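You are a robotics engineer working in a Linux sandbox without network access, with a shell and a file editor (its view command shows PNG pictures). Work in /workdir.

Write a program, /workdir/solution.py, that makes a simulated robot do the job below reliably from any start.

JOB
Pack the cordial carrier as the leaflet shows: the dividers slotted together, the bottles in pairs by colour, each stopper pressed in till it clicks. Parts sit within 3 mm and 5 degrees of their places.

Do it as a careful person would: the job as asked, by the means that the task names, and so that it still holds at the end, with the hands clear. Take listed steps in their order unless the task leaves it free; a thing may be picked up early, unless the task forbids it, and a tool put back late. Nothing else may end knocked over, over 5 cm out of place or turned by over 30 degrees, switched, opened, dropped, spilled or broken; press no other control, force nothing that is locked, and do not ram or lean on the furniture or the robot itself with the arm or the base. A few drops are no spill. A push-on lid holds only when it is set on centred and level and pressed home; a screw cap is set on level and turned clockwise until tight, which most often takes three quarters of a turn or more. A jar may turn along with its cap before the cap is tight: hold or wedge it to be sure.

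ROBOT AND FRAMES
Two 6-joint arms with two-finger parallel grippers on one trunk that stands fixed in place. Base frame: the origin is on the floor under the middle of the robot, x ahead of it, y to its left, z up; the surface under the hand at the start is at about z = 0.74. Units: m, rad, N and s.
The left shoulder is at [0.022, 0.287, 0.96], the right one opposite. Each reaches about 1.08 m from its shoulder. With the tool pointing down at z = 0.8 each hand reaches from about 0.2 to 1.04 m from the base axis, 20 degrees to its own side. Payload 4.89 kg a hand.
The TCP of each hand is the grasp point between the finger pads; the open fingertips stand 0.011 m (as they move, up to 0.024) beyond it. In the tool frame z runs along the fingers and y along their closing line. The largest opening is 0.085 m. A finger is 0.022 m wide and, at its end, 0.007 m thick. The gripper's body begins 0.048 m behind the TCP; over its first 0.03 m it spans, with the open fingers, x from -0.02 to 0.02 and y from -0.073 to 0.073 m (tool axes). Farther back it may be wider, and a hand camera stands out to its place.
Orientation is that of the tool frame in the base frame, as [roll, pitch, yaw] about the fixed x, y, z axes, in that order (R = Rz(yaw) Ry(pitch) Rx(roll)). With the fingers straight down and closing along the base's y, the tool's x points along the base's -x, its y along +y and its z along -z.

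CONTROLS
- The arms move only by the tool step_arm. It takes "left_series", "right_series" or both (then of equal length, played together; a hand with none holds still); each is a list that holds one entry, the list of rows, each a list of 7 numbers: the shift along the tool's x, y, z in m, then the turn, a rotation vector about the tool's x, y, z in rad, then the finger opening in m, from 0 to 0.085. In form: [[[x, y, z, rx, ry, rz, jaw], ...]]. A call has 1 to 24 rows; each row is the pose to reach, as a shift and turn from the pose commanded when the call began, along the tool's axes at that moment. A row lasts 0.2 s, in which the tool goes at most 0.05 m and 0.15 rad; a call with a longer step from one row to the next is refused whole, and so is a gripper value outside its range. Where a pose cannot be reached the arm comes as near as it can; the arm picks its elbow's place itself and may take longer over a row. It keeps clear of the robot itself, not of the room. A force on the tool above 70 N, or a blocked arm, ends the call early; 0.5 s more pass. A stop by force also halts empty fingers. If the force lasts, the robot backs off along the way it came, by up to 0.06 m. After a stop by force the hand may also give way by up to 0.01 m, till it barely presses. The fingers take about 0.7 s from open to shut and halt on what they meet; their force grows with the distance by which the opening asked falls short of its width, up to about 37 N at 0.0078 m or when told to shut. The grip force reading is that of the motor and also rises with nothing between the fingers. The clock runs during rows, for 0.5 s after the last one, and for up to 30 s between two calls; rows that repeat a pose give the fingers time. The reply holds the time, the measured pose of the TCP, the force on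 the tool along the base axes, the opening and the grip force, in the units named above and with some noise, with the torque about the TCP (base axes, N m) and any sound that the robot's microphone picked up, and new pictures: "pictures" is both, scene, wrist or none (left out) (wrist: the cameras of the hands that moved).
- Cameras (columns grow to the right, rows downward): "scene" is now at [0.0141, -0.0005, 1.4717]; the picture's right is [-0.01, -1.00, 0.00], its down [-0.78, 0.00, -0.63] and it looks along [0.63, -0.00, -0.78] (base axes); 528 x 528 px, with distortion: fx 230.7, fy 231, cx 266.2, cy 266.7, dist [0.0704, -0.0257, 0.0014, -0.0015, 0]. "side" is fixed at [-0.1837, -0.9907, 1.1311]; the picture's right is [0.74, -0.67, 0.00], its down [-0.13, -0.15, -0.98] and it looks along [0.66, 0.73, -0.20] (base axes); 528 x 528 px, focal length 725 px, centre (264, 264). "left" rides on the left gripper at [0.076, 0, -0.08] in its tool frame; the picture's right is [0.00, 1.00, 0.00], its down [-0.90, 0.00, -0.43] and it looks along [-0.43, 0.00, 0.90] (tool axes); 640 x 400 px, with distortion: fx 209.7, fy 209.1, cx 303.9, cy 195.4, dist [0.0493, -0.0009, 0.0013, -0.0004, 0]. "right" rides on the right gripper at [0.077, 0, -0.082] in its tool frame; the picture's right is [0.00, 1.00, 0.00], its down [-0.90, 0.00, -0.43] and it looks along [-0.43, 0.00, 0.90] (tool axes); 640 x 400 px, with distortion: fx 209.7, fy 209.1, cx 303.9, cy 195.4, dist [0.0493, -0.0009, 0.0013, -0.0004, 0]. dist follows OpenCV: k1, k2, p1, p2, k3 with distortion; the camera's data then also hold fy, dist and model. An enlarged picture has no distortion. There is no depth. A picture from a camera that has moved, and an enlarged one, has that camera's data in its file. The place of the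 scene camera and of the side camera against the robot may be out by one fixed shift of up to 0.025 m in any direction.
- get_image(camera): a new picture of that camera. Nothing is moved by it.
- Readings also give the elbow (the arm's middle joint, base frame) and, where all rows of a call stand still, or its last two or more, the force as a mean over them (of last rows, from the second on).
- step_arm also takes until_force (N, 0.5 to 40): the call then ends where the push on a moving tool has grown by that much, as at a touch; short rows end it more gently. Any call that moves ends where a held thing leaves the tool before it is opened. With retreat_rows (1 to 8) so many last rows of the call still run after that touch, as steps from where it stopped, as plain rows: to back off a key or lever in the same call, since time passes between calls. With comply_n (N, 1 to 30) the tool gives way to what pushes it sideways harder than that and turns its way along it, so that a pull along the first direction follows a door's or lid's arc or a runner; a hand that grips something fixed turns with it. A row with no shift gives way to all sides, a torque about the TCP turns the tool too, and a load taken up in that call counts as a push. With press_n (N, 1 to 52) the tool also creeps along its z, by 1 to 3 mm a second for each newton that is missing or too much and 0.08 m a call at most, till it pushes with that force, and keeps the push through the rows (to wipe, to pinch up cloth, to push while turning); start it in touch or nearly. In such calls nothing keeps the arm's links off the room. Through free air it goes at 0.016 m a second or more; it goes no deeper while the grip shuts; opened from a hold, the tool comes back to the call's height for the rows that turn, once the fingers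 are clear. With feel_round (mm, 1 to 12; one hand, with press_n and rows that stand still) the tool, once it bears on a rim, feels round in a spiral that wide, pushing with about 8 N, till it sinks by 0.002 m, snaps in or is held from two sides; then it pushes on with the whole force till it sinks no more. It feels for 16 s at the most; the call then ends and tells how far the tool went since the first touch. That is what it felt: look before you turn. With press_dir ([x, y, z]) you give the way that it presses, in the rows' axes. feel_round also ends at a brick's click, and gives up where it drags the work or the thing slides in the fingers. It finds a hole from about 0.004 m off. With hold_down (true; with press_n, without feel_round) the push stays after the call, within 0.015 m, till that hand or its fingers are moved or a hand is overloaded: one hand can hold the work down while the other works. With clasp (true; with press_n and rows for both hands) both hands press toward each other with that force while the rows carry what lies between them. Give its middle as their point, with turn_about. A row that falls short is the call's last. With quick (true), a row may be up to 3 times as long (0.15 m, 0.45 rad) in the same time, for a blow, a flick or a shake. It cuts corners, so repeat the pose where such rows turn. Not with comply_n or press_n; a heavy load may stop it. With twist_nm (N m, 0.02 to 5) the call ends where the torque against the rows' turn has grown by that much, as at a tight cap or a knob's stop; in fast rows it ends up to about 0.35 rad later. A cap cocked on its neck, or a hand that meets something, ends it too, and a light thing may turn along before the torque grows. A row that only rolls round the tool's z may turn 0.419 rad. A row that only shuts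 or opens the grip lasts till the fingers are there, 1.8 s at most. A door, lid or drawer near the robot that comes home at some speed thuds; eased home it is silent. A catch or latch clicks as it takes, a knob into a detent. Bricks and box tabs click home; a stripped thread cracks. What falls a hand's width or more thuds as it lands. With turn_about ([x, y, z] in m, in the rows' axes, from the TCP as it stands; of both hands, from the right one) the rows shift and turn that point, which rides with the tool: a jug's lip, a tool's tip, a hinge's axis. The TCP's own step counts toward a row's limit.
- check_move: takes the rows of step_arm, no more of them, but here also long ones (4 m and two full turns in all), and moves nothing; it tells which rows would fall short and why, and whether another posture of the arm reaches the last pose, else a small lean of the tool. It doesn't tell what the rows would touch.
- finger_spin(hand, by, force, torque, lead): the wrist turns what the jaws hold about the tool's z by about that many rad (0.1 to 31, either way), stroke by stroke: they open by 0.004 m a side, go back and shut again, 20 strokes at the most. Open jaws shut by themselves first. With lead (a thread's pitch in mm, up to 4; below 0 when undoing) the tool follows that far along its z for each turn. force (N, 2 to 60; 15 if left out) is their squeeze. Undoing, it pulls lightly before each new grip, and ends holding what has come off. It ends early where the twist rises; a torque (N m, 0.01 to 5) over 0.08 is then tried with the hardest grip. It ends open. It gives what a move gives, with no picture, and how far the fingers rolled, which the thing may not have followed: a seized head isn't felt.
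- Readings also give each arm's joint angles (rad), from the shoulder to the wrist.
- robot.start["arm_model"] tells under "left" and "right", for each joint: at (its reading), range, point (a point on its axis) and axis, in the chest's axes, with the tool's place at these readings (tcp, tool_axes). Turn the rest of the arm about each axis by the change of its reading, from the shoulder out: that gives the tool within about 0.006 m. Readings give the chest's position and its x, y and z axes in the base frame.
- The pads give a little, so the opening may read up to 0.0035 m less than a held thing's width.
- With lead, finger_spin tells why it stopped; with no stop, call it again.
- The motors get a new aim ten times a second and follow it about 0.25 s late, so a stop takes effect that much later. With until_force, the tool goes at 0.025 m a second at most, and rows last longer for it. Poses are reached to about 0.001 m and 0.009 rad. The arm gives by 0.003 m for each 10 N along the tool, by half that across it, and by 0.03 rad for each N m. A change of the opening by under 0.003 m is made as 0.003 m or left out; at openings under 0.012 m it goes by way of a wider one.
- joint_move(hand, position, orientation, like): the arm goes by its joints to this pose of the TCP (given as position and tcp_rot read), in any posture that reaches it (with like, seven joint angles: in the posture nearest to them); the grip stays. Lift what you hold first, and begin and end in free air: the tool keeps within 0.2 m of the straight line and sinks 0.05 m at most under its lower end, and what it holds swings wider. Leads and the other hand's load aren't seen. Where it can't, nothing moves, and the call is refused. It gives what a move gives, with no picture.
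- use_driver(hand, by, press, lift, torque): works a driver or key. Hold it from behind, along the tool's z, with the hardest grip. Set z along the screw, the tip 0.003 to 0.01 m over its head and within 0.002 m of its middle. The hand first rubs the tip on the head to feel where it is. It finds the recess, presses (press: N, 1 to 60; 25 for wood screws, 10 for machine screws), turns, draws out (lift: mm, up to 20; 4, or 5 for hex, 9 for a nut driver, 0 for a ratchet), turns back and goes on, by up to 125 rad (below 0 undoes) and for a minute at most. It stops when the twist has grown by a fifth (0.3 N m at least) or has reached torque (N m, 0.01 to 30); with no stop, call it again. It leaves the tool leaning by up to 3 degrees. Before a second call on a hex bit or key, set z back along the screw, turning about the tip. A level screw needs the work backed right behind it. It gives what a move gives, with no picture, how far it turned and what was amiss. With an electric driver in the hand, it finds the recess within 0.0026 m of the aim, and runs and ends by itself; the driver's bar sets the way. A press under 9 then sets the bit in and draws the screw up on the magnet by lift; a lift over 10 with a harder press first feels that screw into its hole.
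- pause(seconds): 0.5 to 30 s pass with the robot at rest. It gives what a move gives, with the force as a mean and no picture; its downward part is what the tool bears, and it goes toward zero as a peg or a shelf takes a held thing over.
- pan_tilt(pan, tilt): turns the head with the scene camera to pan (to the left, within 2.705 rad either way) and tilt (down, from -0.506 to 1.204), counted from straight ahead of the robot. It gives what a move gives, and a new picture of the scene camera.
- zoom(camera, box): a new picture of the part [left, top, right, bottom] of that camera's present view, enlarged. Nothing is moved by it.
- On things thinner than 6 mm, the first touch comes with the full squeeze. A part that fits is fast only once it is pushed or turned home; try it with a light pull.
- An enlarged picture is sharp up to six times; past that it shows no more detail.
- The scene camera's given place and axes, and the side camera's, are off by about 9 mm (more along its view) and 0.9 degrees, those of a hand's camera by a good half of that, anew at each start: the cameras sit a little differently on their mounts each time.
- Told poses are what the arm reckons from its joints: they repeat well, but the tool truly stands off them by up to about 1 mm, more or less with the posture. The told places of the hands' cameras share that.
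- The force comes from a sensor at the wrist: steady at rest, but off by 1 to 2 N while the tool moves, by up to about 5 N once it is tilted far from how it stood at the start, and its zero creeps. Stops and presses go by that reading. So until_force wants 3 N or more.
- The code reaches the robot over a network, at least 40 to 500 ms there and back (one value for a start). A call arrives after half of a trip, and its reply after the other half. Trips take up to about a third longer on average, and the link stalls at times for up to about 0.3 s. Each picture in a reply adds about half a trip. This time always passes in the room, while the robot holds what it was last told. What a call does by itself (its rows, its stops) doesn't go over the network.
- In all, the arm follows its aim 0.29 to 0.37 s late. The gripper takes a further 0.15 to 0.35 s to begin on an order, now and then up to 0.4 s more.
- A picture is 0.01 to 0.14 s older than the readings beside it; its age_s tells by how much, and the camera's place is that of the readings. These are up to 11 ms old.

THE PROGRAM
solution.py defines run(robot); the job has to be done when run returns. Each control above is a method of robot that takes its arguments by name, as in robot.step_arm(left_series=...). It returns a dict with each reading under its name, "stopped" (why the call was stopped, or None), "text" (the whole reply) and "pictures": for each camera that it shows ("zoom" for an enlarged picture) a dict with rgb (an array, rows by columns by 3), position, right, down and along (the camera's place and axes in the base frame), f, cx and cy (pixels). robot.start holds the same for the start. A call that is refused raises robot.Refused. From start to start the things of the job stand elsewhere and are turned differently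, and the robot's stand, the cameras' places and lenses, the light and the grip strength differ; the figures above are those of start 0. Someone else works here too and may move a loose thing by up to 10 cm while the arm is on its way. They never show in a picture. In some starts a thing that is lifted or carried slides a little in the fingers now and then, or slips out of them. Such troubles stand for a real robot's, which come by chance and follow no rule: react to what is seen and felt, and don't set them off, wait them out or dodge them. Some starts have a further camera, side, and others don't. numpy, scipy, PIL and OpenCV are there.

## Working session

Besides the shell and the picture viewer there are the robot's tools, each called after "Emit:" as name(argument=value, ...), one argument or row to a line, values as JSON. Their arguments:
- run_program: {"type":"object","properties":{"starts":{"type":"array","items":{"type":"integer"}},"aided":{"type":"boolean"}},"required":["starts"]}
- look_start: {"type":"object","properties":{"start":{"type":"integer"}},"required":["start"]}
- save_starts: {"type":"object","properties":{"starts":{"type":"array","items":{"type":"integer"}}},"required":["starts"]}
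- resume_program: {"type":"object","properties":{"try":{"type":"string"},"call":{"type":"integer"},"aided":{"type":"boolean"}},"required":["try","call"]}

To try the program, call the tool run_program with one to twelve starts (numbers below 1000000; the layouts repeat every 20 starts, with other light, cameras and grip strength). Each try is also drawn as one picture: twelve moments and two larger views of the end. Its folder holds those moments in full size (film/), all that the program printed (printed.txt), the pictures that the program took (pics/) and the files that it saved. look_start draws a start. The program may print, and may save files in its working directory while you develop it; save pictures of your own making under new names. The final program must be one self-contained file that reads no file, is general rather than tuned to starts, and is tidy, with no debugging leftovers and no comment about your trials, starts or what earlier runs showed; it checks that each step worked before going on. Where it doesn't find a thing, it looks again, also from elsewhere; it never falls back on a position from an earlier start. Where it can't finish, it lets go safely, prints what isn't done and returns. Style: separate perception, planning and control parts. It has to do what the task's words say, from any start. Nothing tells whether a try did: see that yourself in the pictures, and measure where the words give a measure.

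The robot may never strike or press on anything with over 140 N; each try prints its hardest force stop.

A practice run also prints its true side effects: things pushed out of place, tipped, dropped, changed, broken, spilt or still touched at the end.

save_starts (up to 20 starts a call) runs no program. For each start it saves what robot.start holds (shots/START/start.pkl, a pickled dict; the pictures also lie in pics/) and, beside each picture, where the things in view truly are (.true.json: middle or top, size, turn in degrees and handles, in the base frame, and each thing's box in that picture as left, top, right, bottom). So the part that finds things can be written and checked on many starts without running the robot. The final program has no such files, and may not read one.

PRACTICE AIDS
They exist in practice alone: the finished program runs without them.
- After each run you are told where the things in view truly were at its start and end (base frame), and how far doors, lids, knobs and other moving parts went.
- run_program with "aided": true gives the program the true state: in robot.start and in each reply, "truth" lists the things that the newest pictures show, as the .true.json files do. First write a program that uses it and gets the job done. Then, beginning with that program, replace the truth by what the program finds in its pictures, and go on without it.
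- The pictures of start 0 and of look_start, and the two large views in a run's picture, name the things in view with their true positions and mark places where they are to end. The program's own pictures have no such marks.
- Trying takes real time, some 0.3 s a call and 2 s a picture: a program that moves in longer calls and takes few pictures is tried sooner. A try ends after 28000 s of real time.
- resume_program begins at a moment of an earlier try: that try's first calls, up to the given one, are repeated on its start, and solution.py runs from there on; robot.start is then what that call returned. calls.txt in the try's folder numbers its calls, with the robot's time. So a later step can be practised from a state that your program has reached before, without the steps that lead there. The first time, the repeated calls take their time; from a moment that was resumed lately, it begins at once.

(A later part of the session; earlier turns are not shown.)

```bash
cd /workdir && cat src/d_planning*
```

```text
# ------------------------------------------------------------------ planning

BACK_OFF = 45 * MM      # distance along the fingers from which a grasp is begun
HOVER = 28 * MM         # height of a carried thing over the first thing that it could meet
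LEAST_ROOM = 1.2 * MM
LEAST_SLACK = 7 * MM    # how much of its stretch the arm keeps in reserve
STEEPEST = 56 * DEG     # lean of the hand
CEILING = TABLE_HEIGHT + 0.11   # things up to this height are allowed for everywhere, as they may have been moved


class Linkage:
    """The build of one arm, read from its model: where its links lie for a pose of the hand."""

    def __init__(self, model, chest):
        points, tcp = transform(chest, model["point"]), transform(chest, model["tcp"])
        axes = np.array(model["axis"]) @ chest[:3, :3].T
        self.shoulder = np.r_[points[0, :2], points[1, 2]]
        self.stretch = sum(length(np.cross(points[b] - points[a], axes[1])) for a, b in ((1, 3), (3, 4)))
        self.offset = (points[5] - points[0]) @ axes[1]
        self.wrist = abs((points[6] - points[5]) @ axes[5])
        self.tool = abs((tcp - points[5]) @ axes[6])
        self.spin_limit = model["range"][6][1]

    def solve(self, hands):
        """The bearing of the arm, its spare stretch, the spin of its last joint and its wrist's points."""
        up = hands[..., :3, 2]
        wrist = hands[..., :3, 3] + self.tool * up
        out = (wrist - self.shoulder)[..., :2]
        bearing = np.arctan2(out[..., 1], out[..., 0]) - np.arcsin(np.clip(self.offset / length(out), -1, 1))
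        across = frame(yaw=bearing)[..., :3, 1]
        ahead = unit(np.cross(across, up))
        knuckle = wrist - self.wrist * ahead
        hub = knuckle - self.offset * across
        spin = np.arctan2(-(ahead * hands[..., :3, 1]).sum(-1), (ahead * hands[..., :3, 0]).sum(-1))
        forearm = hub + 0.12 * unit(self.shoulder + (0, 0, 0.1) - hub)
        slack = self.stretch - length(hub - self.shoulder)
        return bearing, slack, spin, np.stack([wrist, knuckle, hub, forearm], -2)

    def strain(self, hands, reserve=1.0):
        """How awkward each pose is for the arm; infinite where it lacks this share of the usual reserves."""
        bearing, slack, spin, _ = self.solve(hands)
        inward = -bearing * np.sign(self.shoulder[1])
        possible = ((slack > reserve * LEAST_SLACK) & (slack < 0.57 - reserve * 0.02)
                    & (abs(spin) < self.spin_limit - reserve * 0.3) & (inward < (55 - reserve * 5) * DEG))
        strain = np.maximum(0.035 - slack, 0) / 0.02 + (spin / 2.5) ** 2 + np.maximum(inward - 0.4, 0) * 3
        return np.where(possible, strain, np.inf)

    def coordinates(self, hand):
        """Position, yaw, pitch and roll of a pose, with the yaw counted the way the wrist can turn."""
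        yaw, pitch, roll = angles(hand)
        bearing = self.solve(hand)[0]
        return np.r_[hand[:3, 3], bearing + wrap(yaw - bearing), pitch, roll]

    def draw_in(self, hands):
        """The poses, each drawn toward the shoulder as far as it takes to reach it."""
        for _ in range(4):
            bearing, slack, _, _ = self.solve(hands)
            hands = shifted(hands, np.minimum(slack - LEAST_SLACK, 0)[..., None] * frame(yaw=bearing)[..., :3, 0])
        return hands


def hand_balls(opening):
    """Balls (x, y, z, radius) that cover the hand and its camera, in the hand's frame."""
    face, tip = opening / 2 / MM, -fingertip(opening) / MM
    finger = [(x, face + y, tip + z, 0) for x in (-11, -5.5, 0, 5.5, 11)
              for y, z in ((0, 0), (7, 0), (0, 7), (7.5, 7), (0, 14), (9, 14), (0, 22), (15, 22), (0, 32))]
    finger += [(x, face + 11 + share * (42 - face), tip + 36 + share * (32 - tip), 11 + 9 * share)
               for x in (-4, 4) for share in (0, 0.25, 0.5, 0.75, 1)]
    body = [(0, -20, 68, 22), (0, 20, 68, 22), (0, 0, 105, 42), (0, 0, 140, 42), (0, 0, 180, 48),
            (-80, 0, 100, 27), (-52, 0, 115, 22), *((46, y, z, 19) for y in (-10, 10) for z in (88, 112))]
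    return np.vstack([finger, np.array(finger) * (1, -1, 1, 1), body]) * MM


def load_balls(kind, hold):
    """Points all over a held thing, as balls in the hand's frame."""
    spans = zip(kind.corners.min(0), kind.corners.max(0))
    points = grid(*(np.linspace(low, high, 2 + int((high - low) / 0.02)) for low, high in spans))
    points = points[np.min([solid.distance(points) for solid in kind.bulk], 0) < 0.1 * MM]
    points = transform(hold, np.r_[kind.corners, points])
    return np.c_[points, np.zeros(len(points))]


def clearance(centres, radii, solids, limit=0.04):
    """The least gap between each set of balls and the solids, up to a limit."""
    flat, radii = centres.reshape(-1, 3), np.broadcast_to(radii, centres.shape[:-1]).ravel()
    low, high = flat - (radii + limit)[:, None], flat + (radii + limit)[:, None]
    gaps = np.full(len(flat), limit)
    for solid, pose in solids:
        corners = transform(pose, solid.corners)
        near = np.flatnonzero(low[:, 2] < corners[:, 2].max())
        near = near[((high[near] > corners.min(0)) & (low[near] < corners.max(0))).all(1)]
        gaps[near] = np.minimum(gaps[near], solid.distance(transform(inverse(pose), flat[near])) - radii[near])
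    return gaps.reshape(centres.shape[:-1]).min(-1)


def room(linkage, hands, balls, solids, limit=0.04):
    """The least gap between the solids and the hand with its wrist, at each pose."""
    centres = np.concatenate([transform(hands, balls[:, :3]), linkage.solve(hands)[3]], -2)
    return clearance(centres, np.r_[balls[:, 3], 0.065, 0.065, 0.065, 0.055], solids, limit)


def between(start, end):
    """An even number of poses, close together, from one set of coordinates up to another."""
    count = 2 * int(np.ceil(max(length(end[:3] - start[:3]) / 0.032, length(end[3:] - start[3:]) / 0.125)))
    steps = start + np.linspace(0, 1, count + 1)[1:, None] * (end - start)
    return frame(steps[:, :3], *steps[:, 3:].T)


def plan_route(linkage, start, goal, balls, solids):
    """Up, across and down: the legs of the lowest way with good room, else of the roomiest; or None."""
    first, last = linkage.coordinates(start), linkage.coordinates(goal)
    needed = min(LEAST_ROOM, room(linkage, np.array([start, goal]), balls, solids).min() - MM)
    best, best_room = None, -np.inf
    for height in max(first[2], last[2]) + np.arange(0, 0.24, 0.015):
        corners = [first, np.r_[first[:2], height, first[3:]], np.r_[last[:2], height, last[3:]], last]
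        legs = [linkage.draw_in(between(a, b)) for a, b in zip(corners, corners[1:])]
        poses = np.concatenate([start[None], *legs, goal[None]])
        if np.isinf(linkage.strain(poses[1:], reserve=0.3)).any():
            continue
        gaps = room(linkage, poses, balls, solids)
        headroom = (transform(poses, balls[:, :3])[..., 2] - balls[:, 3]).min(1) - CEILING
        crossing = np.minimum(gaps, headroom)[len(legs[0]):len(legs[0]) + len(legs[1]) + 1].min()
        if gaps.min() >= needed and crossing > best_room + MM:
            best, best_room = legs, crossing
            if crossing >= HOVER + 5 * MM:
                break
    return best


def plan_views(linkage, target, distance, ray, yaw, pitch):
    """Poses of the hand from which its camera sees a target along about this ray, best first."""
    yaws, pitches, ahead, aside = DEG * grid(range(-180, 180, 15), range(-32, 25, 8), (3, 10, 17), (-20, -10, 0, 10, 20)).T
    hands = frame(yaw=yaws, pitch=pitches)
    rays = (hands[:, :3, :3] @ unit(np.c_[np.tan(ahead), np.tan(aside), -np.ones_like(ahead)])[..., None])[..., 0]
    hands = shifted(hands, target - distance * rays - transform(hands, HAND_CAMERA))
    cost = (length(rays - unit(np.array(ray, float))) / (5 * DEG) + abs(wrap(yaws - yaw)) / (30 * DEG)
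            + (abs(pitches - pitch) + abs(ahead - 10 * DEG) + abs(aside) / 2) / (15 * DEG) + linkage.strain(hands))
    order = np.argsort(cost)[:30]
    return hands[order[np.isfinite(cost[order])]]


@dataclass(eq=False)
class Grasp:
    pose: np.ndarray    # of the hand, in the thing's frame
    width: float
    cost: float
    doubt: float = 3.5 * MM     # by how much the width may turn out otherwise


def pinch(height, lean, depth, width, cost=0.0, aside=0):
    """A grasp whose fingertips reach depth past the point at this height on a thing's axis."""
    pose = frame((0, 0, height * MM), pitch=lean * DEG)
    return Grasp(pose @ frame((aside * MM, 0, fingertip(width * MM) - depth * MM)), width * MM, cost)


def stopper_grasps():
    """Grasps of the head from all leans, best with much of it on the pads and its side to the camera."""
    side = np.outer(np.linspace(14, 26, 13) * MM, (0, 0, 1))
    grasps = []
    for lean, depth, aside in grid(range(-150, 151, 10), (3.5, 6, 9), (-5, 0, 5)):
        grasp = pinch(20, lean, depth, 25, aside=aside)
        x, _, z = transform(inverse(grasp.pose), side).T
        missed = np.sum((abs(x) > 11 * MM) | (z < -fingertip(grasp.width)))
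        end_on = unit(transform(grasp.pose, HAND_CAMERA) - STOPPER.middle)[2] > np.cos(24 * DEG)
        if missed <= 5:
            grasps.append(replace(grasp, cost=0.15 * missed + 0.08 * abs(aside) + 3 * end_on))
    return grasps


def overhead_grasps(thing):
    """Grasps from straight above that close on a small thing from any side, however it lies."""
    grasps = []
    for yaw, aside, height in grid(range(0, 360, 15), (-6, 0, 6), (3, 5, 7)):
        axes = frame(thing.middle, yaw * DEG)
        corners = transform(inverse(axes) @ thing.pose, thing.kind.corners)
        low, high = corners.min(0), corners.max(0)
        width = round(high[1] - low[1], 3)
        hand = axes @ frame((aside * MM, low[1] + width / 2, low[2] + height * MM + fingertip(width)))
        grasps.append(Grasp(inverse(thing.pose) @ hand, width, 0.1 * (abs(aside) + height), 12 * MM))
    return grasps


BOTTLE_GRASPS = ([pinch(115, lean, 18, 23.6) for lean in range(-24, 25, 8)]
                 + [pinch(52, sign * lean, 12, 46, 1) for lean in range(35, 91, 5) for sign in (-1, 1)])
GRASPS = {SHORT: [pinch(52, lean, 11, 6) for lean in range(-20, 21, 10)],
          HANDLE: [pinch(126, lean, 22, 6) for lean in range(-20, 21, 10)],
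          STOPPER: stopper_grasps(), **dict.fromkeys(BOTTLES, BOTTLE_GRASPS)}


@dataclass(eq=False)
class Transfer:
    """One arm's way to take a thing from where it rests to a seat or to a spot on the mat."""
    side: str
    thing: Thing
    grasp: Grasp
    opening: float
    start: np.ndarray   # the thing's pose, turned about its axis to suit the grasp
    goal: np.ndarray
    cost: float
    seat: Seat = None


def turns(kind, pose):
    """The poses with a level y axis in which a thing is the same to look at and to hold."""
    free = kind.round and abs(np.sin(tilt(pose))) < 0.1
    return pose @ frame(yaw=np.arange(0, 360, 15 if free else 180) * DEG)


def backed_off(hands):
    return hands @ frame((0, 0, BACK_OFF))


def hover_shift(seat):
    """From where a thing is to be put to where it is first brought."""
    return np.array([0, 0, HOVER + seat.depth]) + seat.standoff if seat else np.array([0, 0, HOVER])


def lift_height(thing, solids):
    """How far a thing has to rise to be free of what it stands in."""
    points = load_balls(thing.kind, thing.pose)[:, :3]
    rises = np.arange(20, 150, 10) * MM
    gaps = clearance(points + np.outer(rises, (0, 0, 1))[:, None], 0, solids)
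    return rises[np.argmax(gaps >= min(4 * MM, gaps.max()))]


def pose_costs(linkage, hands, above, grasps, gap, solids):
    """What it costs to hold each grasp (rows) in each pose (columns); infinite where it cannot be done."""
    costs = (linkage.strain(hands) + linkage.strain(backed_off(hands)) + linkage.strain(shifted(hands, above))) / 2
    costs = np.where(tilt(hands) <= STEEPEST, costs + (tilt(hands) / (25 * DEG)) ** 2, np.inf)
    for width in {grasp.width for grasp in grasps}:
        tried = np.isfinite(costs) & np.array([grasp.width == width for grasp in grasps])[:, None]
        if tried.any():
            balls = hand_balls(width + 2 * gap)
            gaps = np.minimum(room(linkage, hands[tried], balls, solids, 8 * MM),
                              room(linkage, hands[tried] @ frame((0, 0, 20 * MM)), balls, solids, 8 * MM))
            costs[tried] += np.where(gaps > LEAST_ROOM, (8 * MM - gaps) / (4 * MM), np.inf)
    return costs


def plan_transfer(linkages, world, thing, goals, seat=None, extra=0.0, choice=None):
    """The cheapest way to bring a thing to one of the goals, each with its extra cost; or None."""
    kind, solids = thing.kind, world.solids(without=thing)
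    starts, lift = turns(kind, thing.pose), np.array([0, 0, lift_height(thing, solids)])
    options = []
    for (side, linkage), (gap, gap_cost) in itertools.product(linkages.items(), ((7 * MM, 0), (3.5 * MM, 1.2))):
        grasps = [grasp for grasp in choice or GRASPS[kind] if tilt(goals @ grasp.pose).min() <= STEEPEST]
        holds = np.array([grasp.pose for grasp in grasps])[:, None]
        taking = pose_costs(linkage, starts @ holds, lift, grasps, gap, solids)
        taking += np.array([grasp.cost for grasp in grasps])[:, None] + gap_cost + 3 * (side != world.side_of(thing))
        for chosen in np.array_split(np.argsort(taking.min(1)), range(8, len(grasps), 8)):
            chosen = chosen[np.isfinite(taking[chosen]).any(1)]
            if not len(chosen):
                break
            putting = extra + pose_costs(linkage, goals @ holds[chosen], hover_shift(seat),
                                         [grasps[g] for g in chosen], gap, solids)
            spins = [linkage.solve(poses @ holds[chosen])[2] for poses in (starts, goals)]
            costs = taking[chosen][..., None] + putting[:, None] + 0.4 * abs(spins[0][..., None] - spins[1][:, None])
            for g, cost in zip(chosen, costs):
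                s, e = np.unravel_index(cost.argmin(), cost.shape)
                if np.isfinite(cost[s, e]):
                    options.append(Transfer(side, thing, grasps[g], grasps[g].width + 2 * gap,
                                            starts[s], goals[e], cost[s, e], seat))
            if np.isfinite(costs).any():
                break
    for option in sorted(options, key=lambda option: option.cost)[:12]:
        hold = option.grasp.pose
        balls = np.r_[hand_balls(option.grasp.width), load_balls(kind, inverse(hold))]
        if plan_route(linkages[option.side], shifted(option.start @ hold, lift),
                      shifted(option.goal @ hold, hover_shift(seat)), balls, solids) is not None:
            return option
    return None


def free_spots(world, thing, count=7):
    """Open spots on the mat, well apart, with a cost that grows with their distance from the carrier."""
    spots = transform(world.mat.pose, grid(np.arange(-110, 71, 20), np.arange(-340, 341, 20), [0]) * MM)
    others = [solid for solid in world.solids(without=thing) if solid[0] not in (MAT_SLAB, TABLE)]
    gaps = clearance(spots[:, None] + np.outer((5, 30), (0, 0, MM)), 0, others, 0.1)
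    costs = (0.1 - gaps) / 0.025 + length(spots - thing.middle) / 0.3 + length(spots - world.carrier.middle) / 0.3
    usable = (gaps > thing.kind.corners[:, 0].max() + 15 * MM) & (length((spots - thing.middle)[:, :2]) > 0.05)
    chosen = []
    for index in np.argsort(costs):
        if usable[index] and len(chosen) < count and all(length(spots[index] - spots[k]) > 0.07 for k in chosen):
            chosen.append(index)
    return spots[chosen], costs[chosen]


def righting_costs(linkage, kind, poses, solids):
    """What it would cost to take a thing that lies in each of the poses so that it can be stood up."""
    grasps = [grasp for grasp in GRASPS[kind] if 90 * DEG - STEEPEST <= tilt(grasp.pose) <= STEEPEST]
    holds = np.array([grasp.pose for grasp in grasps])[:, None]
    return np.min([pose_costs(linkage, poses @ frame(yaw=flip) @ holds, hover_shift(None), grasps, 7 * MM, solids)
                   for flip in (0, np.pi)], (0, 1))


def laid_out(kind, poses, spots):
    """The poses, moved so that the thing rests on each of the spots in turn."""
    offsets = transform(poses, kind.middle)
    offsets[:, 2] = transform(poses, kind.corners)[..., 2].min(1)
    return np.concatenate([shifted(poses, spot - offsets) for spot in spots])


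def plan_detour(linkages, world, thing):
    """A way to set a thing down on the mat, nearer to upright or at least easier to take; or None."""
    spots, costs = free_spots(world, thing)
    if not len(spots):
        return None
    kind, lean, headings = thing.kind, tilt(thing.pose), np.arange(0, 360, 15) * DEG
    for rest in (0, 90) if 30 * DEG < lean < 135 * DEG else (90,) if lean > 90 * DEG else (0,):
        poses = frame(yaw=headings, pitch=rest * DEG)
        if rest:
            poses = np.concatenate([poses[::2], poses[::2] @ frame(yaw=np.pi)])
        goals = raised(laid_out(kind, poses, spots), 3 * MM if lean > 135 * DEG else 0)
        extra = np.repeat(costs, len(poses))
        if rest:
            extra += righting_costs(linkages[world.side_of(thing)], kind, goals, world.solids(without=thing))
        plan = plan_transfer(linkages, world, thing, goals, extra=extra)
        if plan:
            return plan
    if kind is STOPPER:
        goals = laid_out(kind, frame(yaw=headings) @ thing.pose, spots)
        extra = np.repeat(costs, len(headings))
        return plan_transfer(linkages, world, thing, goals, extra=extra, choice=overhead_grasps(thing))
    return None


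def plan_step(linkages, world, seat):
    """The next transfer toward filling a seat: straight there if any thing allows it; or None."""
    things = [thing for thing in world.loose if thing.kind is seat.kind]
    goals = turns(seat.kind, world.place_of(seat))
    plans = [plan_transfer(linkages, world, thing, goals, seat) for thing in things]
    if not any(plans) and seat.kind.round:
        plans = [plan_detour(linkages, world, thing) for thing in things]
    return min(filter(None, plans), key=lambda plan: plan.cost, default=None)


def plan_return(linkage, hand, balls, load, world, home):
    """Where to put a held thing back: where it came from if there is a way, else on an open spot; or None."""
    spots, _ = free_spots(world, Thing(load.kind, home))
    poses = frame(yaw=np.array([0, 45, -45, 90, -90]) * DEG) @ home
    for pose in (home, *(laid_out(load.kind, poses, spots) if len(spots) else ())):
        if plan_route(linkage, hand, shifted(pose, hover_shift(None)) @ inverse(load.pose), balls, world.solids()):
            return pose
    return None


def plan_showing(linkage, hand, balls, solids):
    """A pose, straight over or at this one, in which a held board shows its face to the head."""
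    rises, yaws = grid((0, 0.02, 0.04), np.arange(-90, 91, 15) * DEG).T
    hands = shifted(frame(yaw=yaws) @ shifted(hand, -hand[:3, 3]), hand[:3, 3] + np.outer(rises, (0, 0, 1)))
    facing = abs(hands[:, :2, 1] @ unit(hand[:2, 3]))
    costs = linkage.strain(hands) / 2 + 8 * np.maximum(0.85 - facing, 0) + abs(yaws) / 2 + 20 * rises
    costs[room(linkage, hands, balls, solids) < 15 * MM] = np.inf
    return hands[costs.argmin()] if np.isfinite(costs.min()) else hand


def plan_press(linkage, hand, top, solids):
    """A pose, near the hand's, in which the shut fingertips bear on the middle of a stopper's top."""
    yaw = angles(hand)[0]
    yaws, pitches = (grid(range(-90, 91, 15), range(-24, 25, 4)) * DEG).T
    hands = frame(yaw=yaw + yaws, pitch=pitches)
    edges = np.c_[np.clip(pitches / (8 * DEG), -1, 1) * 11 * MM, 0 * pitches, -fingertip(0) + 0 * pitches]
    hands = shifted(hands, top - (hands[:, :3, :3] @ edges[..., None])[..., 0])
    costs = linkage.strain(raised(hands, 25 * MM)) + abs(pitches) / (6 * DEG) + abs(yaws) / (60 * DEG)
    costs[room(linkage, raised(hands, -2 * MM), hand_balls(0), solids) < 3 * MM] = np.inf
    return hands[costs.argmin()] if np.isfinite(costs.min()) else None
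```

```bash
cd /workdir && cat src/e_control*
```

```text
# ------------------------------------------------------------------- control

WIDE_OPEN = 85 * MM
CREEP = 2.5 * MM        # length of a row while feeling for something
NOTCH = np.r_[[1 * MM] * 3, [0.5 * DEG] * 3]    # the least step that the arm makes


class Setback(Exception):
    """A step did not go as planned."""


class Link:
    """The line to the robot; it keeps the newest readings and counts the clicks heard."""

    def __init__(self, robot):
        self.robot, self.readings, self.clicks = robot, robot.start, 0

    def command(self, tool, **arguments):
        try:
            reply = getattr(self.robot, tool)(**arguments)
        except self.robot.Refused as refusal:
            raise Setback(f"{tool} was refused: {refusal}") from refusal
        self.readings = {**self.readings, **reply}
        self.clicks += any(line.startswith("heard") and ("snap" in line or "click" in line)
                           for line in reply["text"].splitlines())
        return reply


class Eye:
    """One of the robot's cameras."""

    def __init__(self, link, name):
        self.link, self.name, self.camera = link, name, Camera()
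        self.picture = link.readings["pictures"][name]

    def told_place(self):
        return told_pose(self.picture)

    def look(self, screens, target=None, radius=0.0):
        """A new view of all that the camera sees, or an enlarged one of a ball around a target."""
        if target is None:
            self.picture = self.link.command("get_image", camera=self.name)["pictures"][self.name]
            return View(self.picture, self.camera, screens)
        local = transform(inverse(self.told_place() @ self.camera.mount), target + self.camera.drift)
        scale, size = self.picture["f"] / max(local[2], 0.01), np.array(self.picture["rgb"].shape[1::-1])
        half = size * np.clip(scale * radius / size.min(), 1 / 12, 1 / 2)
        middle = np.clip(local[:2] * scale + (self.picture["cx"], self.picture["cy"]), half, size - half)
        frame_box = [int(round(edge)) for edge in np.r_[middle - half, middle + half]]
        return View(self.link.command("zoom", camera=self.name, box=frame_box)["pictures"]["zoom"], self.camera, screens)


class Head(Eye):
    def __init__(self, link):
        super().__init__(link, "scene")
        self.camera.grain = 0.8 * MM

    def turn(self, pan, down):
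        self.picture = self.link.command("pan_tilt", pan=pan, tilt=down)["pictures"][self.name]


class Arm(Eye):
    """One arm, with its gripper and its camera."""

    def __init__(self, link, side):
        super().__init__(link, side)
        chest = frame(link.readings["chest position"])
        chest[:3, :3] = np.transpose(link.readings["chest axes"])
        self.linkage = Linkage(link.readings["arm_model"][side], chest)
        self.bracket = inverse(self.pose) @ told_pose(self.picture)
        self.opening = WIDE_OPEN
        self.load = None        # the thing between the fingers, with its pose in the hand's frame

    @property
    def pose(self):
        position, turn = (self.link.readings[f"{self.name}_{key}"] for key in ("position", "tcp_rot"))
        return frame(position - self.camera.drift, *turn[::-1]) @ TOOL_FROM_HAND

    @property
    def width(self):
        return max(self.link.readings[f"{self.name}_width"], 0.0)

    @property
    def held(self):
        return Thing(self.load.kind, self.pose @ self.load.pose)

    @property
    def balls(self):
        balls = hand_balls(self.width)
        return np.r_[balls, load_balls(self.load.kind, self.load.pose)] if self.load else balls

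    @property
    def fingers(self):
        return [(solid, self.pose) for solid in finger_solids(self.width)]

    def told_place(self):
        return shifted(self.pose, self.camera.drift) @ self.bracket

    def view(self, target=None, radius=0.0):
        return self.look(self.fingers, target, radius)

    def steps_to(self, poses):
        """The shift and turn, in the tool's axes, from where the hand is to each pose."""
        steps = TOOL_FROM_HAND @ inverse(self.pose) @ np.array(poses) @ TOOL_FROM_HAND
        return np.c_[steps[:, :3, 3], Rotation.from_matrix(steps[:, :3, :3]).as_rotvec()]

    def play(self, steps, force=None):
        """Runs one call's rows, with a force only till the hand meets that much. Tells whether it did."""
        rows = np.c_[steps, np.full(len(steps), self.opening)].tolist()
        guard = {"until_force": force} if force else {}
        stopped = self.link.command("step_arm", **{f"{self.name}_series": [rows]}, **guard)["stopped"] or ""
        if "left the tool" in stopped:
            self.link.command("pause", seconds=1)
        if self.load and self.width < 2 * MM:
            name, self.load = self.load.kind.name, None
            raise Setback(f"the {name} slipped out of the fingers")
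        if stopped and not force:
            raise Setback(f"the {self.name} hand was stopped: {stopped}")
        return bool(stopped)

    def follow(self, poses, stride=0.04, force=None):
        """Moves through the poses and checks that the hand arrives, unless it meets the given force."""
        path = spaced(self.pose, poses, stride)
        for first in range(0, len(path), 22):
            part = path[first:first + 22]
            if self.play(self.steps_to(part + part[-1:]), force):
                return True
            if not force and (abs(self.steps_to(part[-1:])) > 5 * NOTCH).any():
                raise Setback(f"the {self.name} hand fell short of its aim")
        return False

    def settle(self, goal):
        """Moves straight to a pose close by, as exactly as the arm can."""
        if (abs(self.steps_to([goal])) > 4 * NOTCH).any():
            self.follow([goal], 0.015)
        for _ in range(3):
            step = np.round(self.steps_to([goal]) / NOTCH) * NOTCH
            if step.any():
                self.play(np.r_[step, step])

    def feel(self, goal, force, stride=CREEP):
        """Creeps toward a pose till it meets a force or is held up. Tells whether it met anything."""
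        if self.follow([goal], stride, force):
            return True
        lag = self.steps_to([goal])
        if (abs(lag) < 3 * NOTCH).all():
            return False
        self.play(-np.r_[lag, lag])     # takes the motors' aim back to where the hand was held up
        return True

    def grip(self, opening):
        if opening != self.opening:
            self.opening = opening
            self.play(np.zeros((2, 6)))

    def release(self, opening):
        self.load = None
        self.grip(opening)


def spaced(start, poses, stride):
    """Poses that lead from the start through the given ones, each no more than a row from the last."""
    path = []
    for pose in poses:
        gap = inverse(start) @ pose
        shift, turn = gap[:3, 3], Rotation.from_matrix(gap[:3, :3]).as_rotvec()
        count = int(max(length(shift) / stride, length(turn) / 0.13)) + 1
        path += [start @ twist(shift * share, turn * share) for share in np.arange(1, count + 1) / count]
        start = pose
    return path
```

```bash
cd /workdir && cat src/f_job*
```

```text
# ----------------------------------------------------------------------- job

SIDES = {"right": -1, "left": 1}
ATTEMPTS = 9            # transfers and fresh looks allowed for one seat
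TOUCH = 7               # force in newtons that counts as meeting something
PRESSES = (32, 40)      # forces in newtons with which a stopper is pressed, till it clicks
HOME = 6 * MM           # a thing that stops within this height of its place has gone in
LOOKOUTS = (((-20, 170), (-70, 400)), ((-160, 260), (40, 450)),     # pairs of places, from the mat's middle,
            ((40, 100), (-170, 480)), ((-300, 100), (-300, 380)))   # over which one side is looked at
SEARCH = ((0, 0), (0, 1), (0, -1), (1, 0), (-1, 0), (0, 2), (0, -2), (2, 0), (-2, 0))


class Crew:
    """The head and both arms, of which one works while the other is parked."""

    def __init__(self, robot, world):
        self.link, self.world = Link(robot), world
        self.head = Head(self.link)
        self.arms = {side: Arm(self.link, side) for side in SIDES}
        self.unparked = set(SIDES)

    def use(self, side):
        self.park(self.unparked - {side})
        self.unparked.add(side)
        return self.arms[side]

    def park(self, sides=SIDES):
        for side in sorted(self.unparked & set(sides)):
            self.travel(self.arms[side], frame((0.4, 0.56 * SIDES[side], 1.08)))
            self.unparked.remove(side)

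    def route(self, arm, goal):
        return plan_route(arm.linkage, arm.pose, goal, arm.balls, self.world.solids())

    def travel(self, arm, goal, legs=3):
        """Takes a hand up, across and down to a pose, or only the first legs of that way."""
        route = self.route(arm, goal)
        if route is None:
            raise Setback(f"there is no clear way for the {arm.name} hand")
        for leg in route[:legs]:
            arm.follow(leg[1::2])

    def face(self, arm, target, distance, ray=(0.18, 0, -1), yaw=0.0, pitch=0.0):
        """Takes a hand's camera to where it sees a target along about a ray. Tells whether it could."""
        ray = transform(frame(yaw=yaw, pitch=pitch), ray)
        balls = arm.balls if arm.load else hand_balls(WIDE_OPEN)
        for goal in plan_views(arm.linkage, target, distance, ray, yaw, pitch):
            if room(arm.linkage, goal[None], balls, self.world.solids())[0] > 0.02 and self.route(arm, goal):
                self.travel(arm, goal)
                arm.grip(0 if arm.load else WIDE_OPEN)
                return True
        return False

    def head_view(self, target=None, radius=0.0):
        hands = [solid for arm in self.arms.values() for solid in (*arm.fingers, (HAND_BODY, arm.pose))]
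        return self.head.look(hands, target, radius)


class Scout:
    """Finds the things and keeps what is known of them up to date."""

    def __init__(self, crew, world):
        self.crew, self.world = crew, world

    def find_workplace(self):
        """Finds the mat and the carrier from the head, turning it if need be."""
        self.crew.park()
        for turn in (None, (0.0, 0.75), (0.4, 0.75), (-0.4, 0.75), (0.0, 1.0)):
            if turn:
                self.crew.head.turn(*turn)
            view = self.crew.head_view()
            mat = find_mat([view])
            balance(view, mat)
            carrier = find_carrier([self.crew.head_view(mat.middle, 0.35)], mat.pose, 0.15)
            if mat.score > 0.3 and carrier.score > 0.5:
                self.world.mat, self.world.carrier = mat, carrier
                return
        raise Setback("the carrier is nowhere to be seen")

    def calibrate(self, side, first):
        """Learns how a hand's camera sits by looking at the carrier from many sides."""
        crew, world, sign = self.crew, self.world, SIDES[side]
        arm, top = crew.use(side), transform(world.carrier.pose, (0, 0, CARRIER.height))
        crew.face(arm, top, 0.35)
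        wide = [arm.view()]
        pads = arm.pose, arm.width, arm.look((), transform(arm.pose, (0, 0, 5 * MM)), 0.04)
        balance(wide[0], world.mat)
        carrier = find_carrier(wide, world.carrier.pose, 0.12)
        if first:
            world.mat, world.carrier = find_mat(wide), carrier
        top, close = transform(carrier.pose, (0, 0, CARRIER.height)), []
        for yaw, pitch in ((0, -20), (-60, 0), (0, 20), (80, 0), (140, 0)):
            if crew.face(arm, top, 0.25, yaw=yaw * sign * DEG, pitch=pitch * DEG):
                close.append(arm.view(top, 0.125))
        wide += self.overlook(side, LOOKOUTS[0])
        carrier = seat_camera(carrier, close + wide, *pads)
        if carrier.score < 0.7:
            raise Setback(f"the {side} camera does not show the carrier clearly")
        drift = carrier.middle - world.carrier.middle
        if first:
            world.mat = refine(world.mat.at_height(carrier.pose[2, 3]), wide, freedom((20, 20, 0), (0, 0, 3)), 20 * MM)
        elif length(drift) < 5 * MM:
            arm.camera.drift, carrier = drift, world.carrier
        world.carrier = carrier
        return wide[1:]

    def calibrate_head(self):
        """Learns how the head's camera sits from the carrier, whose place the hands have measured."""
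        self.crew.park()
        carrier, camera = self.world.carrier, self.crew.head.camera
        view = self.crew.head_view(carrier.middle, 0.15)
        camera.drift = camera.drift + match(CARRIER, [carrier.pose], [view], 0.08)[0].middle - carrier.middle
        for reach in (10 * MM, 3 * MM):
            refine(carrier, [view], FIXED, reach, mount_free=freedom(15, 1.5))

    def overlook(self, side, lookout):
        """Views of one side of the table from over each place of a lookout."""
        arm, views = self.crew.use(side), []
        for x, y in lookout:
            target = transform(self.world.mat.pose, np.array([x, y * SIDES[side], 0]) * MM)
            self.crew.face(arm, target, 0.37)
            views.append(arm.view(target, 0.21 if lookout is LOOKOUTS[0] else 0.25))
        return views

    def survey(self, side, views):
        """Looks for the missing things in views of one side of the table."""
        world = self.world
        centre = transform(world.mat.pose, (-0.09, 0.3 * SIDES[side], 0))
        for kinds in (BOTTLES, (HANDLE, SHORT), (STOPPER,)):
            guesses = {kind: search(kind, views, world, centre, 0.34) for kind in kinds if kind in world.missing()}
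            while batch := [guesses[kind].pop(0) for kind in guesses for _ in guesses[kind][:world.missing()[kind]]]:
                world.loose += distinct(self.examine(side, batch), world.things())
        world.clutter[side] = find_clutter(views, world, centre, (0.34, 0.45)) or world.clutter.get(side, [])

    def take_stock(self, sides, lookouts=LOOKOUTS):
        """Looks over the table from place after place till every thing is accounted for."""
        for lookout, side in itertools.product(lookouts, sides):
            if lookout is LOOKOUTS[0]:
                self.world.forget(side)
            if self.world.missing():
                self.survey(side, self.overlook(side, lookout))
            if not self.world.missing():
                return

    def examine(self, side, guesses):
        """Looks closely at each guess from two places, and returns the things that are really there."""
        crew, world, found = self.crew, self.world, []
        guesses = sorted(guesses, key=lambda guess: guess.middle[0])
        while guesses:
            group = [guess for guess in guesses if length(guess.middle - guesses[0].middle) < 0.16]
            guesses = [guess for guess in guesses if guess not in group]
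            arm, views = crew.use(side), []
            for ray in ((0.02, 0.2, -1), (0.36, -0.2, -1)):
                if crew.face(arm, np.mean([guess.middle for guess in group], 0), 0.29, ray):
                    views.append([arm.view(guess.middle, 1.5 * guess.kind.radius) for guess in group])
            for guess, pair in zip(group, zip(*views)):
                found.append(recognise(guess.kind, guess.middle, world.levels(guess.middle), pair,
                                       0.5 * guess.kind.radius, world.screens(guess)))
        return [thing for thing in found if thing.score > thing.kind.clear]

    def confirm(self, arm, thing, without=None):
        """The exact pose of a resting thing before the hand; None if it is not where it was thought."""
        view = arm.view(thing.middle, 1.25 * thing.kind.radius)
        seen = find_again(thing, [view], self.world.screens(thing, without))
        return seen if seen.score > 0.35 and fill(seen, [view]) > 0.4 else None

    def check_load(self, arm):
        """Measures how the held thing sits between the fingers; a short divider is turned to the head for that."""
        if arm.load.kind is SHORT:
            self.crew.travel(arm, plan_showing(arm.linkage, arm.pose, arm.balls, self.world.solids()))
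        held = arm.held
        views = [arm.view(held.middle, 1.3 * held.kind.radius)]
        if held.kind is not STOPPER:
            views.append(self.crew.head_view(held.middle, 1.3 * held.kind.radius))
        seen = find_in_hand(held, arm.pose, views, self.world.screens(held))
        if seen.score > 0.3:
            pose = inverse(arm.pose) @ seen.pose
            arm.load = Thing(held.kind, pose if held.kind.round else steadied(arm.load.pose, pose))

    def check_carrier(self, arm):
        """Measures the carrier again, and looks round for it if it has been moved. Tells whether it is seen."""
        world, carrier = self.world, self.world.carrier
        hiding = [solid for seat in world.packed for solid in world.thing_in(seat).solids]
        hiding += arm.held.solids if arm.load else []
        for lost in (False, True):
            if lost:
                carrier = find_carrier([arm.view(), self.crew.head_view(carrier.middle, 0.25)], carrier.pose, 0.13)
            for look in (arm.view, self.crew.head_view):
                view = look(transform(carrier.pose, (0, 0, CARRIER.height)), 0.125)
                seen = refine(carrier, [view], freedom((3, 3, 0), (0, 0, 1.5)), 4 * MM, hiding)
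                if seen.score > 0.6:
                    world.carrier = seen
                    return True
        return False

    def check_seat(self, arm, seat):
        """Measures where a seat is: by the carrier, or for a stopper by the mouth of its bottle."""
        if not (self.check_mouth(arm, seat.under) if seat.under else False):
            if not self.check_carrier(arm) or (seat.under and not self.check_mouth(arm, seat.under)):
                raise Setback("its place is not to be seen")

    def check_mouth(self, arm, seat):
        """Measures where the mouth of the bottle in a seat is. Tells whether it is seen."""
        bottle = self.world.thing_in(seat)
        view = arm.view(transform(bottle.pose, (0, 0, bottle.kind.height - 12 * MM)), 0.032)
        seen = find_again(bottle, [view], self.world.screens(bottle) + arm.held.solids)
        if seen.score > 0.35:
            self.world.packed[seat] = inverse(self.world.carrier.pose) @ seen.pose
        return seen.score > 0.35


class Packer:
    """Works through the leaflet."""

    def __init__(self, robot):
        self.world = World()
        self.crew = Crew(robot, self.world)
        self.scout = Scout(self.crew, self.world)
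        self.plan = None        # the transfer under way

    def prepare(self):
        self.scout.find_workplace()
        for index, side in enumerate(SIDES):
            self.scout.survey(side, self.scout.calibrate(side, first=not index))
            if not index:
                self.scout.calibrate_head()
        self.scout.take_stock(SIDES, LOOKOUTS[1:])

    def fill(self, seat):
        """Gets the right thing into a seat, starting afresh after each setback. Tells whether it did."""
        link, upset = self.crew.link, False
        for _ in range(ATTEMPTS):
            try:
                if upset:
                    self.recover(seat)
                    upset = False
                if seat not in self.world.packed:
                    link.clicks = 0
                    self.transfer(seat)
                if seat in self.world.packed:
                    if seat.kind is STOPPER and not link.clicks:
                        self.press(seat)
                    return True
            except Setback as setback:
                print(f"{seat.name}: {setback}")
                upset = True
        return False

    def recover(self, seat):
        side = self.world.side_of(self.plan.thing) if self.plan else min(self.crew.unparked, default="left")
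        self.let_go()
        if seat not in self.world.packed:
            self.scout.take_stock((side, *(SIDES.keys() - {side})))

    def transfer(self, seat):
        """Brings a thing to a seat, or one step nearer to it."""
        linkages = {side: arm.linkage for side, arm in self.crew.arms.items()}
        plan = self.plan = plan_step(linkages, self.world, seat)
        if plan is None:
            raise Setback(f"no {seat.kind.name} that could be taken is in sight")
        arm = self.crew.use(plan.side)
        self.pick(arm, plan)
        if plan.seat:
            self.insert(arm, plan)
        else:
            self.set_down(arm, plan.goal, plan.opening)
            self.world.loose += self.scout.examine(plan.side, [Thing(plan.thing.kind, plan.goal)])

    def pick(self, arm, plan):
        """Takes a thing and lifts it free."""
        world, thing = self.world, Thing(plan.thing.kind, plan.start)
        arm.grip(min(arm.opening, plan.opening))
        self.crew.travel(arm, backed_off(thing.pose @ plan.grasp.pose))
        arm.grip(plan.opening)
        world.loose.remove(plan.thing)
        for _ in range(3):
            expected, thing = thing, self.scout.confirm(arm, thing)
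            if thing is None:
                raise Setback(f"the {expected.kind.name} is no longer where it was")
            hand = thing.pose @ plan.grasp.pose
            arm.settle(backed_off(hand))
            if length(thing.middle - expected.middle) < 3 * MM:
                break
        plan.start = thing.pose
        if arm.feel(hand, TOUCH) or length(arm.pose[:3, 3] - hand[:3, 3]) > 3 * MM:
            self.open_and_leave(arm, plan.opening)
            raise Setback(f"the fingers did not get round the {thing.kind.name}")
        arm.settle(hand)
        arm.grip(0)
        if abs(arm.width - plan.grasp.width) > plan.grasp.doubt:
            self.open_and_leave(arm, plan.opening)
            raise Setback(f"the fingers did not shut on the {thing.kind.name} as they should")
        miss = inverse(arm.pose) @ hand
        arm.load = Thing(thing.kind, frame(miss[:3, 3] * (1, 0, 1), pitch=angles(miss)[1]) @ inverse(plan.grasp.pose))
        arm.follow([raised(arm.pose, lift_height(thing, world.solids()))], 10 * MM)

    def insert(self, arm, plan):
        """Carries the held thing to its seat and lowers it in."""
        world, seat = self.world, plan.seat
        turn = inverse(world.place_of(seat)) @ plan.goal

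        def hand_at(shift):
            return shifted(world.place_of(seat) @ turn, shift) @ inverse(arm.load.pose)

        self.crew.travel(arm, hand_at(hover_shift(seat)), legs=2)
        self.scout.check_carrier(arm)
        if seat.kind is not SHORT:
            self.scout.check_load(arm)
            self.crew.travel(arm, hand_at(hover_shift(seat)))
        for offset in SEARCH:
            self.scout.check_load(arm)
            if seat.kind is SHORT:
                self.crew.travel(arm, hand_at(hover_shift(seat)))
            self.scout.check_seat(arm, seat)
            aside = plan.goal[:3, :2] @ (np.array(offset) * seat.kind.play)
            if self.lower(arm, hand_at(aside), seat.depth):
                world.packed[seat] = inverse(world.carrier.pose) @ world.place_of(seat) @ turn
                self.open_and_leave(arm, plan.opening)
                return
            arm.follow([raised(arm.pose, hand_at(hover_shift(seat))[2, 3] - arm.pose[2, 3])], 10 * MM)
        raise Setback("it does not go in")

    def lower(self, arm, hand, depth):
        """Lowers the held thing till it bears on something. Tells whether the hand got down to its pose."""
        arm.settle(raised(hand, depth + 14 * MM))
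        touched = arm.feel(raised(arm.pose, -depth - 30 * MM), TOUCH)
        return touched and arm.pose[2, 3] - hand[2, 3] < HOME

    def open_and_leave(self, arm, opening):
        arm.release(opening)
        arm.follow([backed_off(arm.pose)], 10 * MM)

    def set_down(self, arm, pose, opening):
        """Puts the held thing down at a pose."""
        for _ in range(2):
            self.crew.travel(arm, shifted(pose, hover_shift(None)) @ inverse(arm.load.pose))
            self.scout.check_load(arm)
        hand = pose @ inverse(arm.load.pose)
        arm.settle(raised(hand, 14 * MM))
        arm.feel(raised(hand, -1 * MM), 4, 1 * MM)
        self.open_and_leave(arm, opening)

    def press(self, seat):
        """Presses a stopper that stands in its bottle till it clicks."""
        crew, world = self.crew, self.world
        arm, stopper = crew.use(min(crew.unparked, default="right")), world.thing_in(seat)
        seen = self.scout.confirm(arm, stopper, without=seat) or stopper
        top = transform(seen.pose, (0, 0, STOPPER.height))
        hand = plan_press(arm.linkage, arm.pose, top, world.solids(without=seat))
        if hand is None:
            raise Setback("there is no room to press it")
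        arm.grip(0)
        crew.travel(arm, raised(hand, 20 * MM))
        arm.settle(raised(hand, 12 * MM))
        if not arm.feel(raised(arm.pose, -18 * MM), TOUCH, 2 * MM):
            arm.follow([raised(hand, 30 * MM)])
            del world.packed[seat]
            raise Setback("it is not in its bottle")
        for force in PRESSES:
            if not crew.link.clicks:
                arm.feel(raised(arm.pose, -32 * MM), force, 1.5 * MM)
        arm.follow([raised(hand, 30 * MM)], 10 * MM)
        if not crew.link.clicks:
            raise Setback("it has not clicked")

    def let_go(self):
        """Puts back whatever is still held."""
        for arm in self.crew.arms.values():
            if arm.load:
                pose = plan_return(arm.linkage, arm.pose, arm.balls, arm.load, self.world, self.plan.start)
                if pose is None:
                    raise Setback(f"there is no place to put the {arm.load.kind.name} down")
                self.set_down(arm, pose, self.plan.opening)

    def pack(self):
        undone = list(self.world.seats)
        try:
            self.prepare()
            for step in self.world.steps:
                for seat in step:
                    if self.fill(seat):
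                        undone.remove(seat)
                    else:
                        self.let_go()
                if any(seat in undone for seat in step):
                    break
        except Setback as setback:
            print(f"Giving up: {setback}")
        try:
            self.crew.park()
        except Setback as setback:
            print(f"The hands are not parked: {setback}")
        print("Not done: " + ", ".join(seat.name for seat in undone) if undone else "The carrier is packed.")


def run(robot):
    Packer(robot).pack()
```

```bash
cd /workdir && ls dev runs && cat dev/build.sh dev/cases.py dev/odd.py dev/ed.py dev/pv.py && ls dev/*tail* 2>/dev/null
```

```text
dev:
S.pkl
build.sh
c1.py
c2.py
calls.py
calset.pkl
calset.py
cams.pkl
cases.py
col.py
collect.py
data.py
ed.py
inhand.pkl
last.sh
lib.py
m0r.npy
mk1.py
mk2.py
mont.py
mouths.pkl
o1.txt
odd.py
p1.py
p2.py
pv.py
q.py
show.py
srch.pkl
t1.py
t2.py
t3.py
t4.py
t5.py
t6.py
t7.py
t8.py
t9.py
tail.py
whole.py
x_base.py
x_vis.py

runs:
002_start0
003_start0
004_start0
005_start0
006_start2
006_start4
007_start0
008_start14
008_start18
008_start19
008_start32
008_start35
008_start5
008_start9
009_start0
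009_start11
009_start7
010_start0
010_start12
010_start18
010_start19
010_start2
010_start4
010_start5
010_start9
011_start1
011_start13
011_start19
011_start2
011_start3
011_start5
011_start8
011_start9
012_start0
013_start0
014_start10
014_start14
014_start15
014_start16
014_start17
014_start2
014_start5
014_start6
014_start7
014_start9
015_start21
015_start22
015_start23
015_start24
015_start25
015_start28
015_start29
015_start33
015_start34
015_start38
015_start39
015_start52
#!/bin/bash
cd /workdir; python - "$@" <<'P'
import sys,glob
s='\n'.join(open(f).read() for f in sorted(glob.glob('src/*.py')))
if 'final' not in sys.argv: s+=open('dev/tail.py').read()
if len(sys.argv)>2: s+='\nREPLAY=(%r,%d)\n'%('/workdir/runs/'+sys.argv[1]+'/log.pkl',int(sys.argv[2]))
open('solution.py','w').write(s)
P
"""replay a run with its own solution.py, capture perception inputs in plain form"""
import sys,os,pickle,importlib.util,cv2,numpy as np
def capture(run):
    d='/workdir/runs/'+run; out=d+'/cases.pkl'
    if os.path.exists(out): return pickle.load(open(out,'rb'))
    os.makedirs('/tmp/rp%d'%os.getpid(),exist_ok=True); cwd=os.getcwd(); os.chdir('/tmp/rp%d'%os.getpid())
    sp=importlib.util.spec_from_file_location('sol',d+'/solution.py'); S=importlib.util.module_from_spec(sp); sys.modules['sol']=S; sp.loader.exec_module(S)
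    C=[]; memo={}
    def plain(x):
        if isinstance(x,S.View):
            k=x.__dict__.get('_png')
            if k is None: k=x._png=cv2.imencode('.png',x.rgb)[1]
            return ('V',k,x.focal,x.centre,x.told,dict(vars(x.camera)),plain(x.fingers))
        if isinstance(x,S.Solid): return ('S',x.corners)
        if isinstance(x,S.Kind): return ('K',x.name)
        if isinstance(x,S.Thing): return ('T',x.kind.name,x.pose,x.score)
        if isinstance(x,S.World): return ('W',plain(x.mat),plain(x.carrier),plain(x.loose),{s.name:p for s,p in x.packed.items()},{k:plain(v) for k,v in x.clutter.items()})
        if isinstance(x,S.Seat): return ('E',x.name)
        if isinstance(x,(list,tuple)): return [plain(y) for y in x]
        if isinstance(x,dict): return None
        return x
    depth=[0]
    for name in 'recognise find_again find_in_hand search find_clutter find_carrier plan_step refine'.split():
        def mk(name,f):
            def g(*a,**k):
                if not depth[0]: C.append(dict(f=name,n=len(S._LOG),args=plain(a),truth=S._T[0]))
                depth[0]+=1
                try: return f(*a,**k)
                finally: depth[0]-=1
            return g
        setattr(S,name,mk(name,getattr(S,name)))
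    S.REPLAY=(d+'/log.pkl',None); S.run(None); os.chdir(cwd)
    pickle.dump(C,open(out,'wb')); return C
def build(x):
    import whole as W
    K={k.name:k for k in(W.MAT,W.CARRIER,W.SHORT,W.HANDLE,W.STOPPER,*W.BOTTLES)}; seats={s.name:s for st in SEATS() for s in st}
    if isinstance(x,list): return [build(y) for y in x]
    if not isinstance(x,tuple): return x
    if x[0]=='S': return W.Solid(x[1]*1000)
    if x[0]=='K': return K[x[1]]
    if x[0]=='E': return seats[x[1]]
    if x[0]=='T': return W.Thing(K[x[1]],x[2],x[3])
    if x[0]=='W':
        w=W.World(); w.steps=SEATS(); w.seats=list(seats.values()); w.mat,w.carrier,w.loose=map(build,x[1:4]); w.packed={seats[k]:v for k,v in x[4].items()}; w.clutter={k:build(v) for k,v in x[5].items()}; return w
    v=W.View.__new__(W.View); v.rgb=cv2.imdecode(x[1],1); v.focal,v.centre,v.told=x[2:5]; v.camera=W.Camera(**x[5]); v.fingers=build(x[6]); v.blurred={}; return v
_S=[]
def SEATS():
    import whole as W
    if not _S: _S.extend(W.leaflet())
    return _S
def cases(run,f=None,n=None):
    return [dict(c,args=build(c['args'])) for c in capture(run) if (f is None or c['f']==f) and (n is None or c['n']==n)]
if __name__=='__main__':
    for r in sys.argv[1:]: print(r,len(capture(r)))
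import sys,re,numpy as np
for d in sys.argv[1:]:
    print('==',d.split('/')[-1]); L=open(d+'/log.txt').read().splitlines()
    E=[eval(m.group(1))[:2] for l in L if 'check_carrier' in l and (m:=re.search(r'ERR(\[.*?\])',l))]; base=np.median(E,0) if E else 0
    for l in L:
        w=l.split(); k=w[2] if len(w)>2 else ''; m=re.search(r'ERR(\[.*?\])',l); e=np.array(eval(m.group(1))) if m else None
        s=re.search(r' (\d\.\d\d) \[',l); s=float(s.group(1)) if s else 1
        odd=(k=='PRINT' and 'is packed' not in l) or not w[0].isdigit() or (k=='EVENT' and 'snap' not in l) or (k=='lower' and 'False' in l) or 'NONE' in l or 'UNSEEN' in l
        if e is not None and k in('find_again','find_in_hand','check_carrier','calibrate'): odd|=abs(e[:2]-base).max()>2.6 or abs(e[2])>4
        if k=='find_in_hand':
            a,b=map(eval,re.search(r'slid(\[.*?\])(\[.*?\])',l).groups()); odd|=max(map(abs,a))>3.8 or max(map(abs,b))>4 or s<.45
        if k=='find_again': odd|=s<.42
        if odd: print(re.sub(r'\.0([,\]])',r'\1',l.rstrip()).replace('; the commanded pose is now the measured one','')[:140])
def sub(p,*pairs):
    p='/workdir/src/'+[f for f in __import__('os').listdir('/workdir/src') if f.startswith(p)][0]; s=open(p).read()
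    for a,b in pairs:
        assert a in s,a
        s=s.replace(a,b)
    open(p,'w').write(s)
def cut(p,a,b,new):
    p='/workdir/src/'+[f for f in __import__('os').listdir('/workdir/src') if f.startswith(p)][0]; s=open(p).read()
    i=s.index(a); j=s.index(b,i) if b else len(s)
    open(p,'w').write(s[:i]+new+s[j:])
"""pv.py cols width RUN:i RUN:i ... -> pics/a.png (pictures of calls)"""
import sys,pickle,cv2; sys.path.insert(0,'/workdir/dev')
from mont import mont
Ls={}; ims=[]
for a in sys.argv[3:]:
    if ':' in a: run,a=a.split(':')
    if run not in Ls: Ls={run:pickle.load(open('/workdir/runs/'+run+'/log.pkl','rb'))}
    for p in Ls[run][int(a)][2]['pictures'].values():
        im=cv2.imdecode(p['rgb'],1)[...,::-1].copy()
        if im.shape[0]==im.shape[1]: im=cv2.copyMakeBorder(im,0,0,0,int(im.shape[0]*.6),0)
        cv2.putText(im,a,(4,24),0,.9,(0,255,255),2); ims.append(im)
mont(ims,int(sys.argv[1]),'/workdir/pics/a.png',int(sys.argv[2]))
dev/tail.py
```

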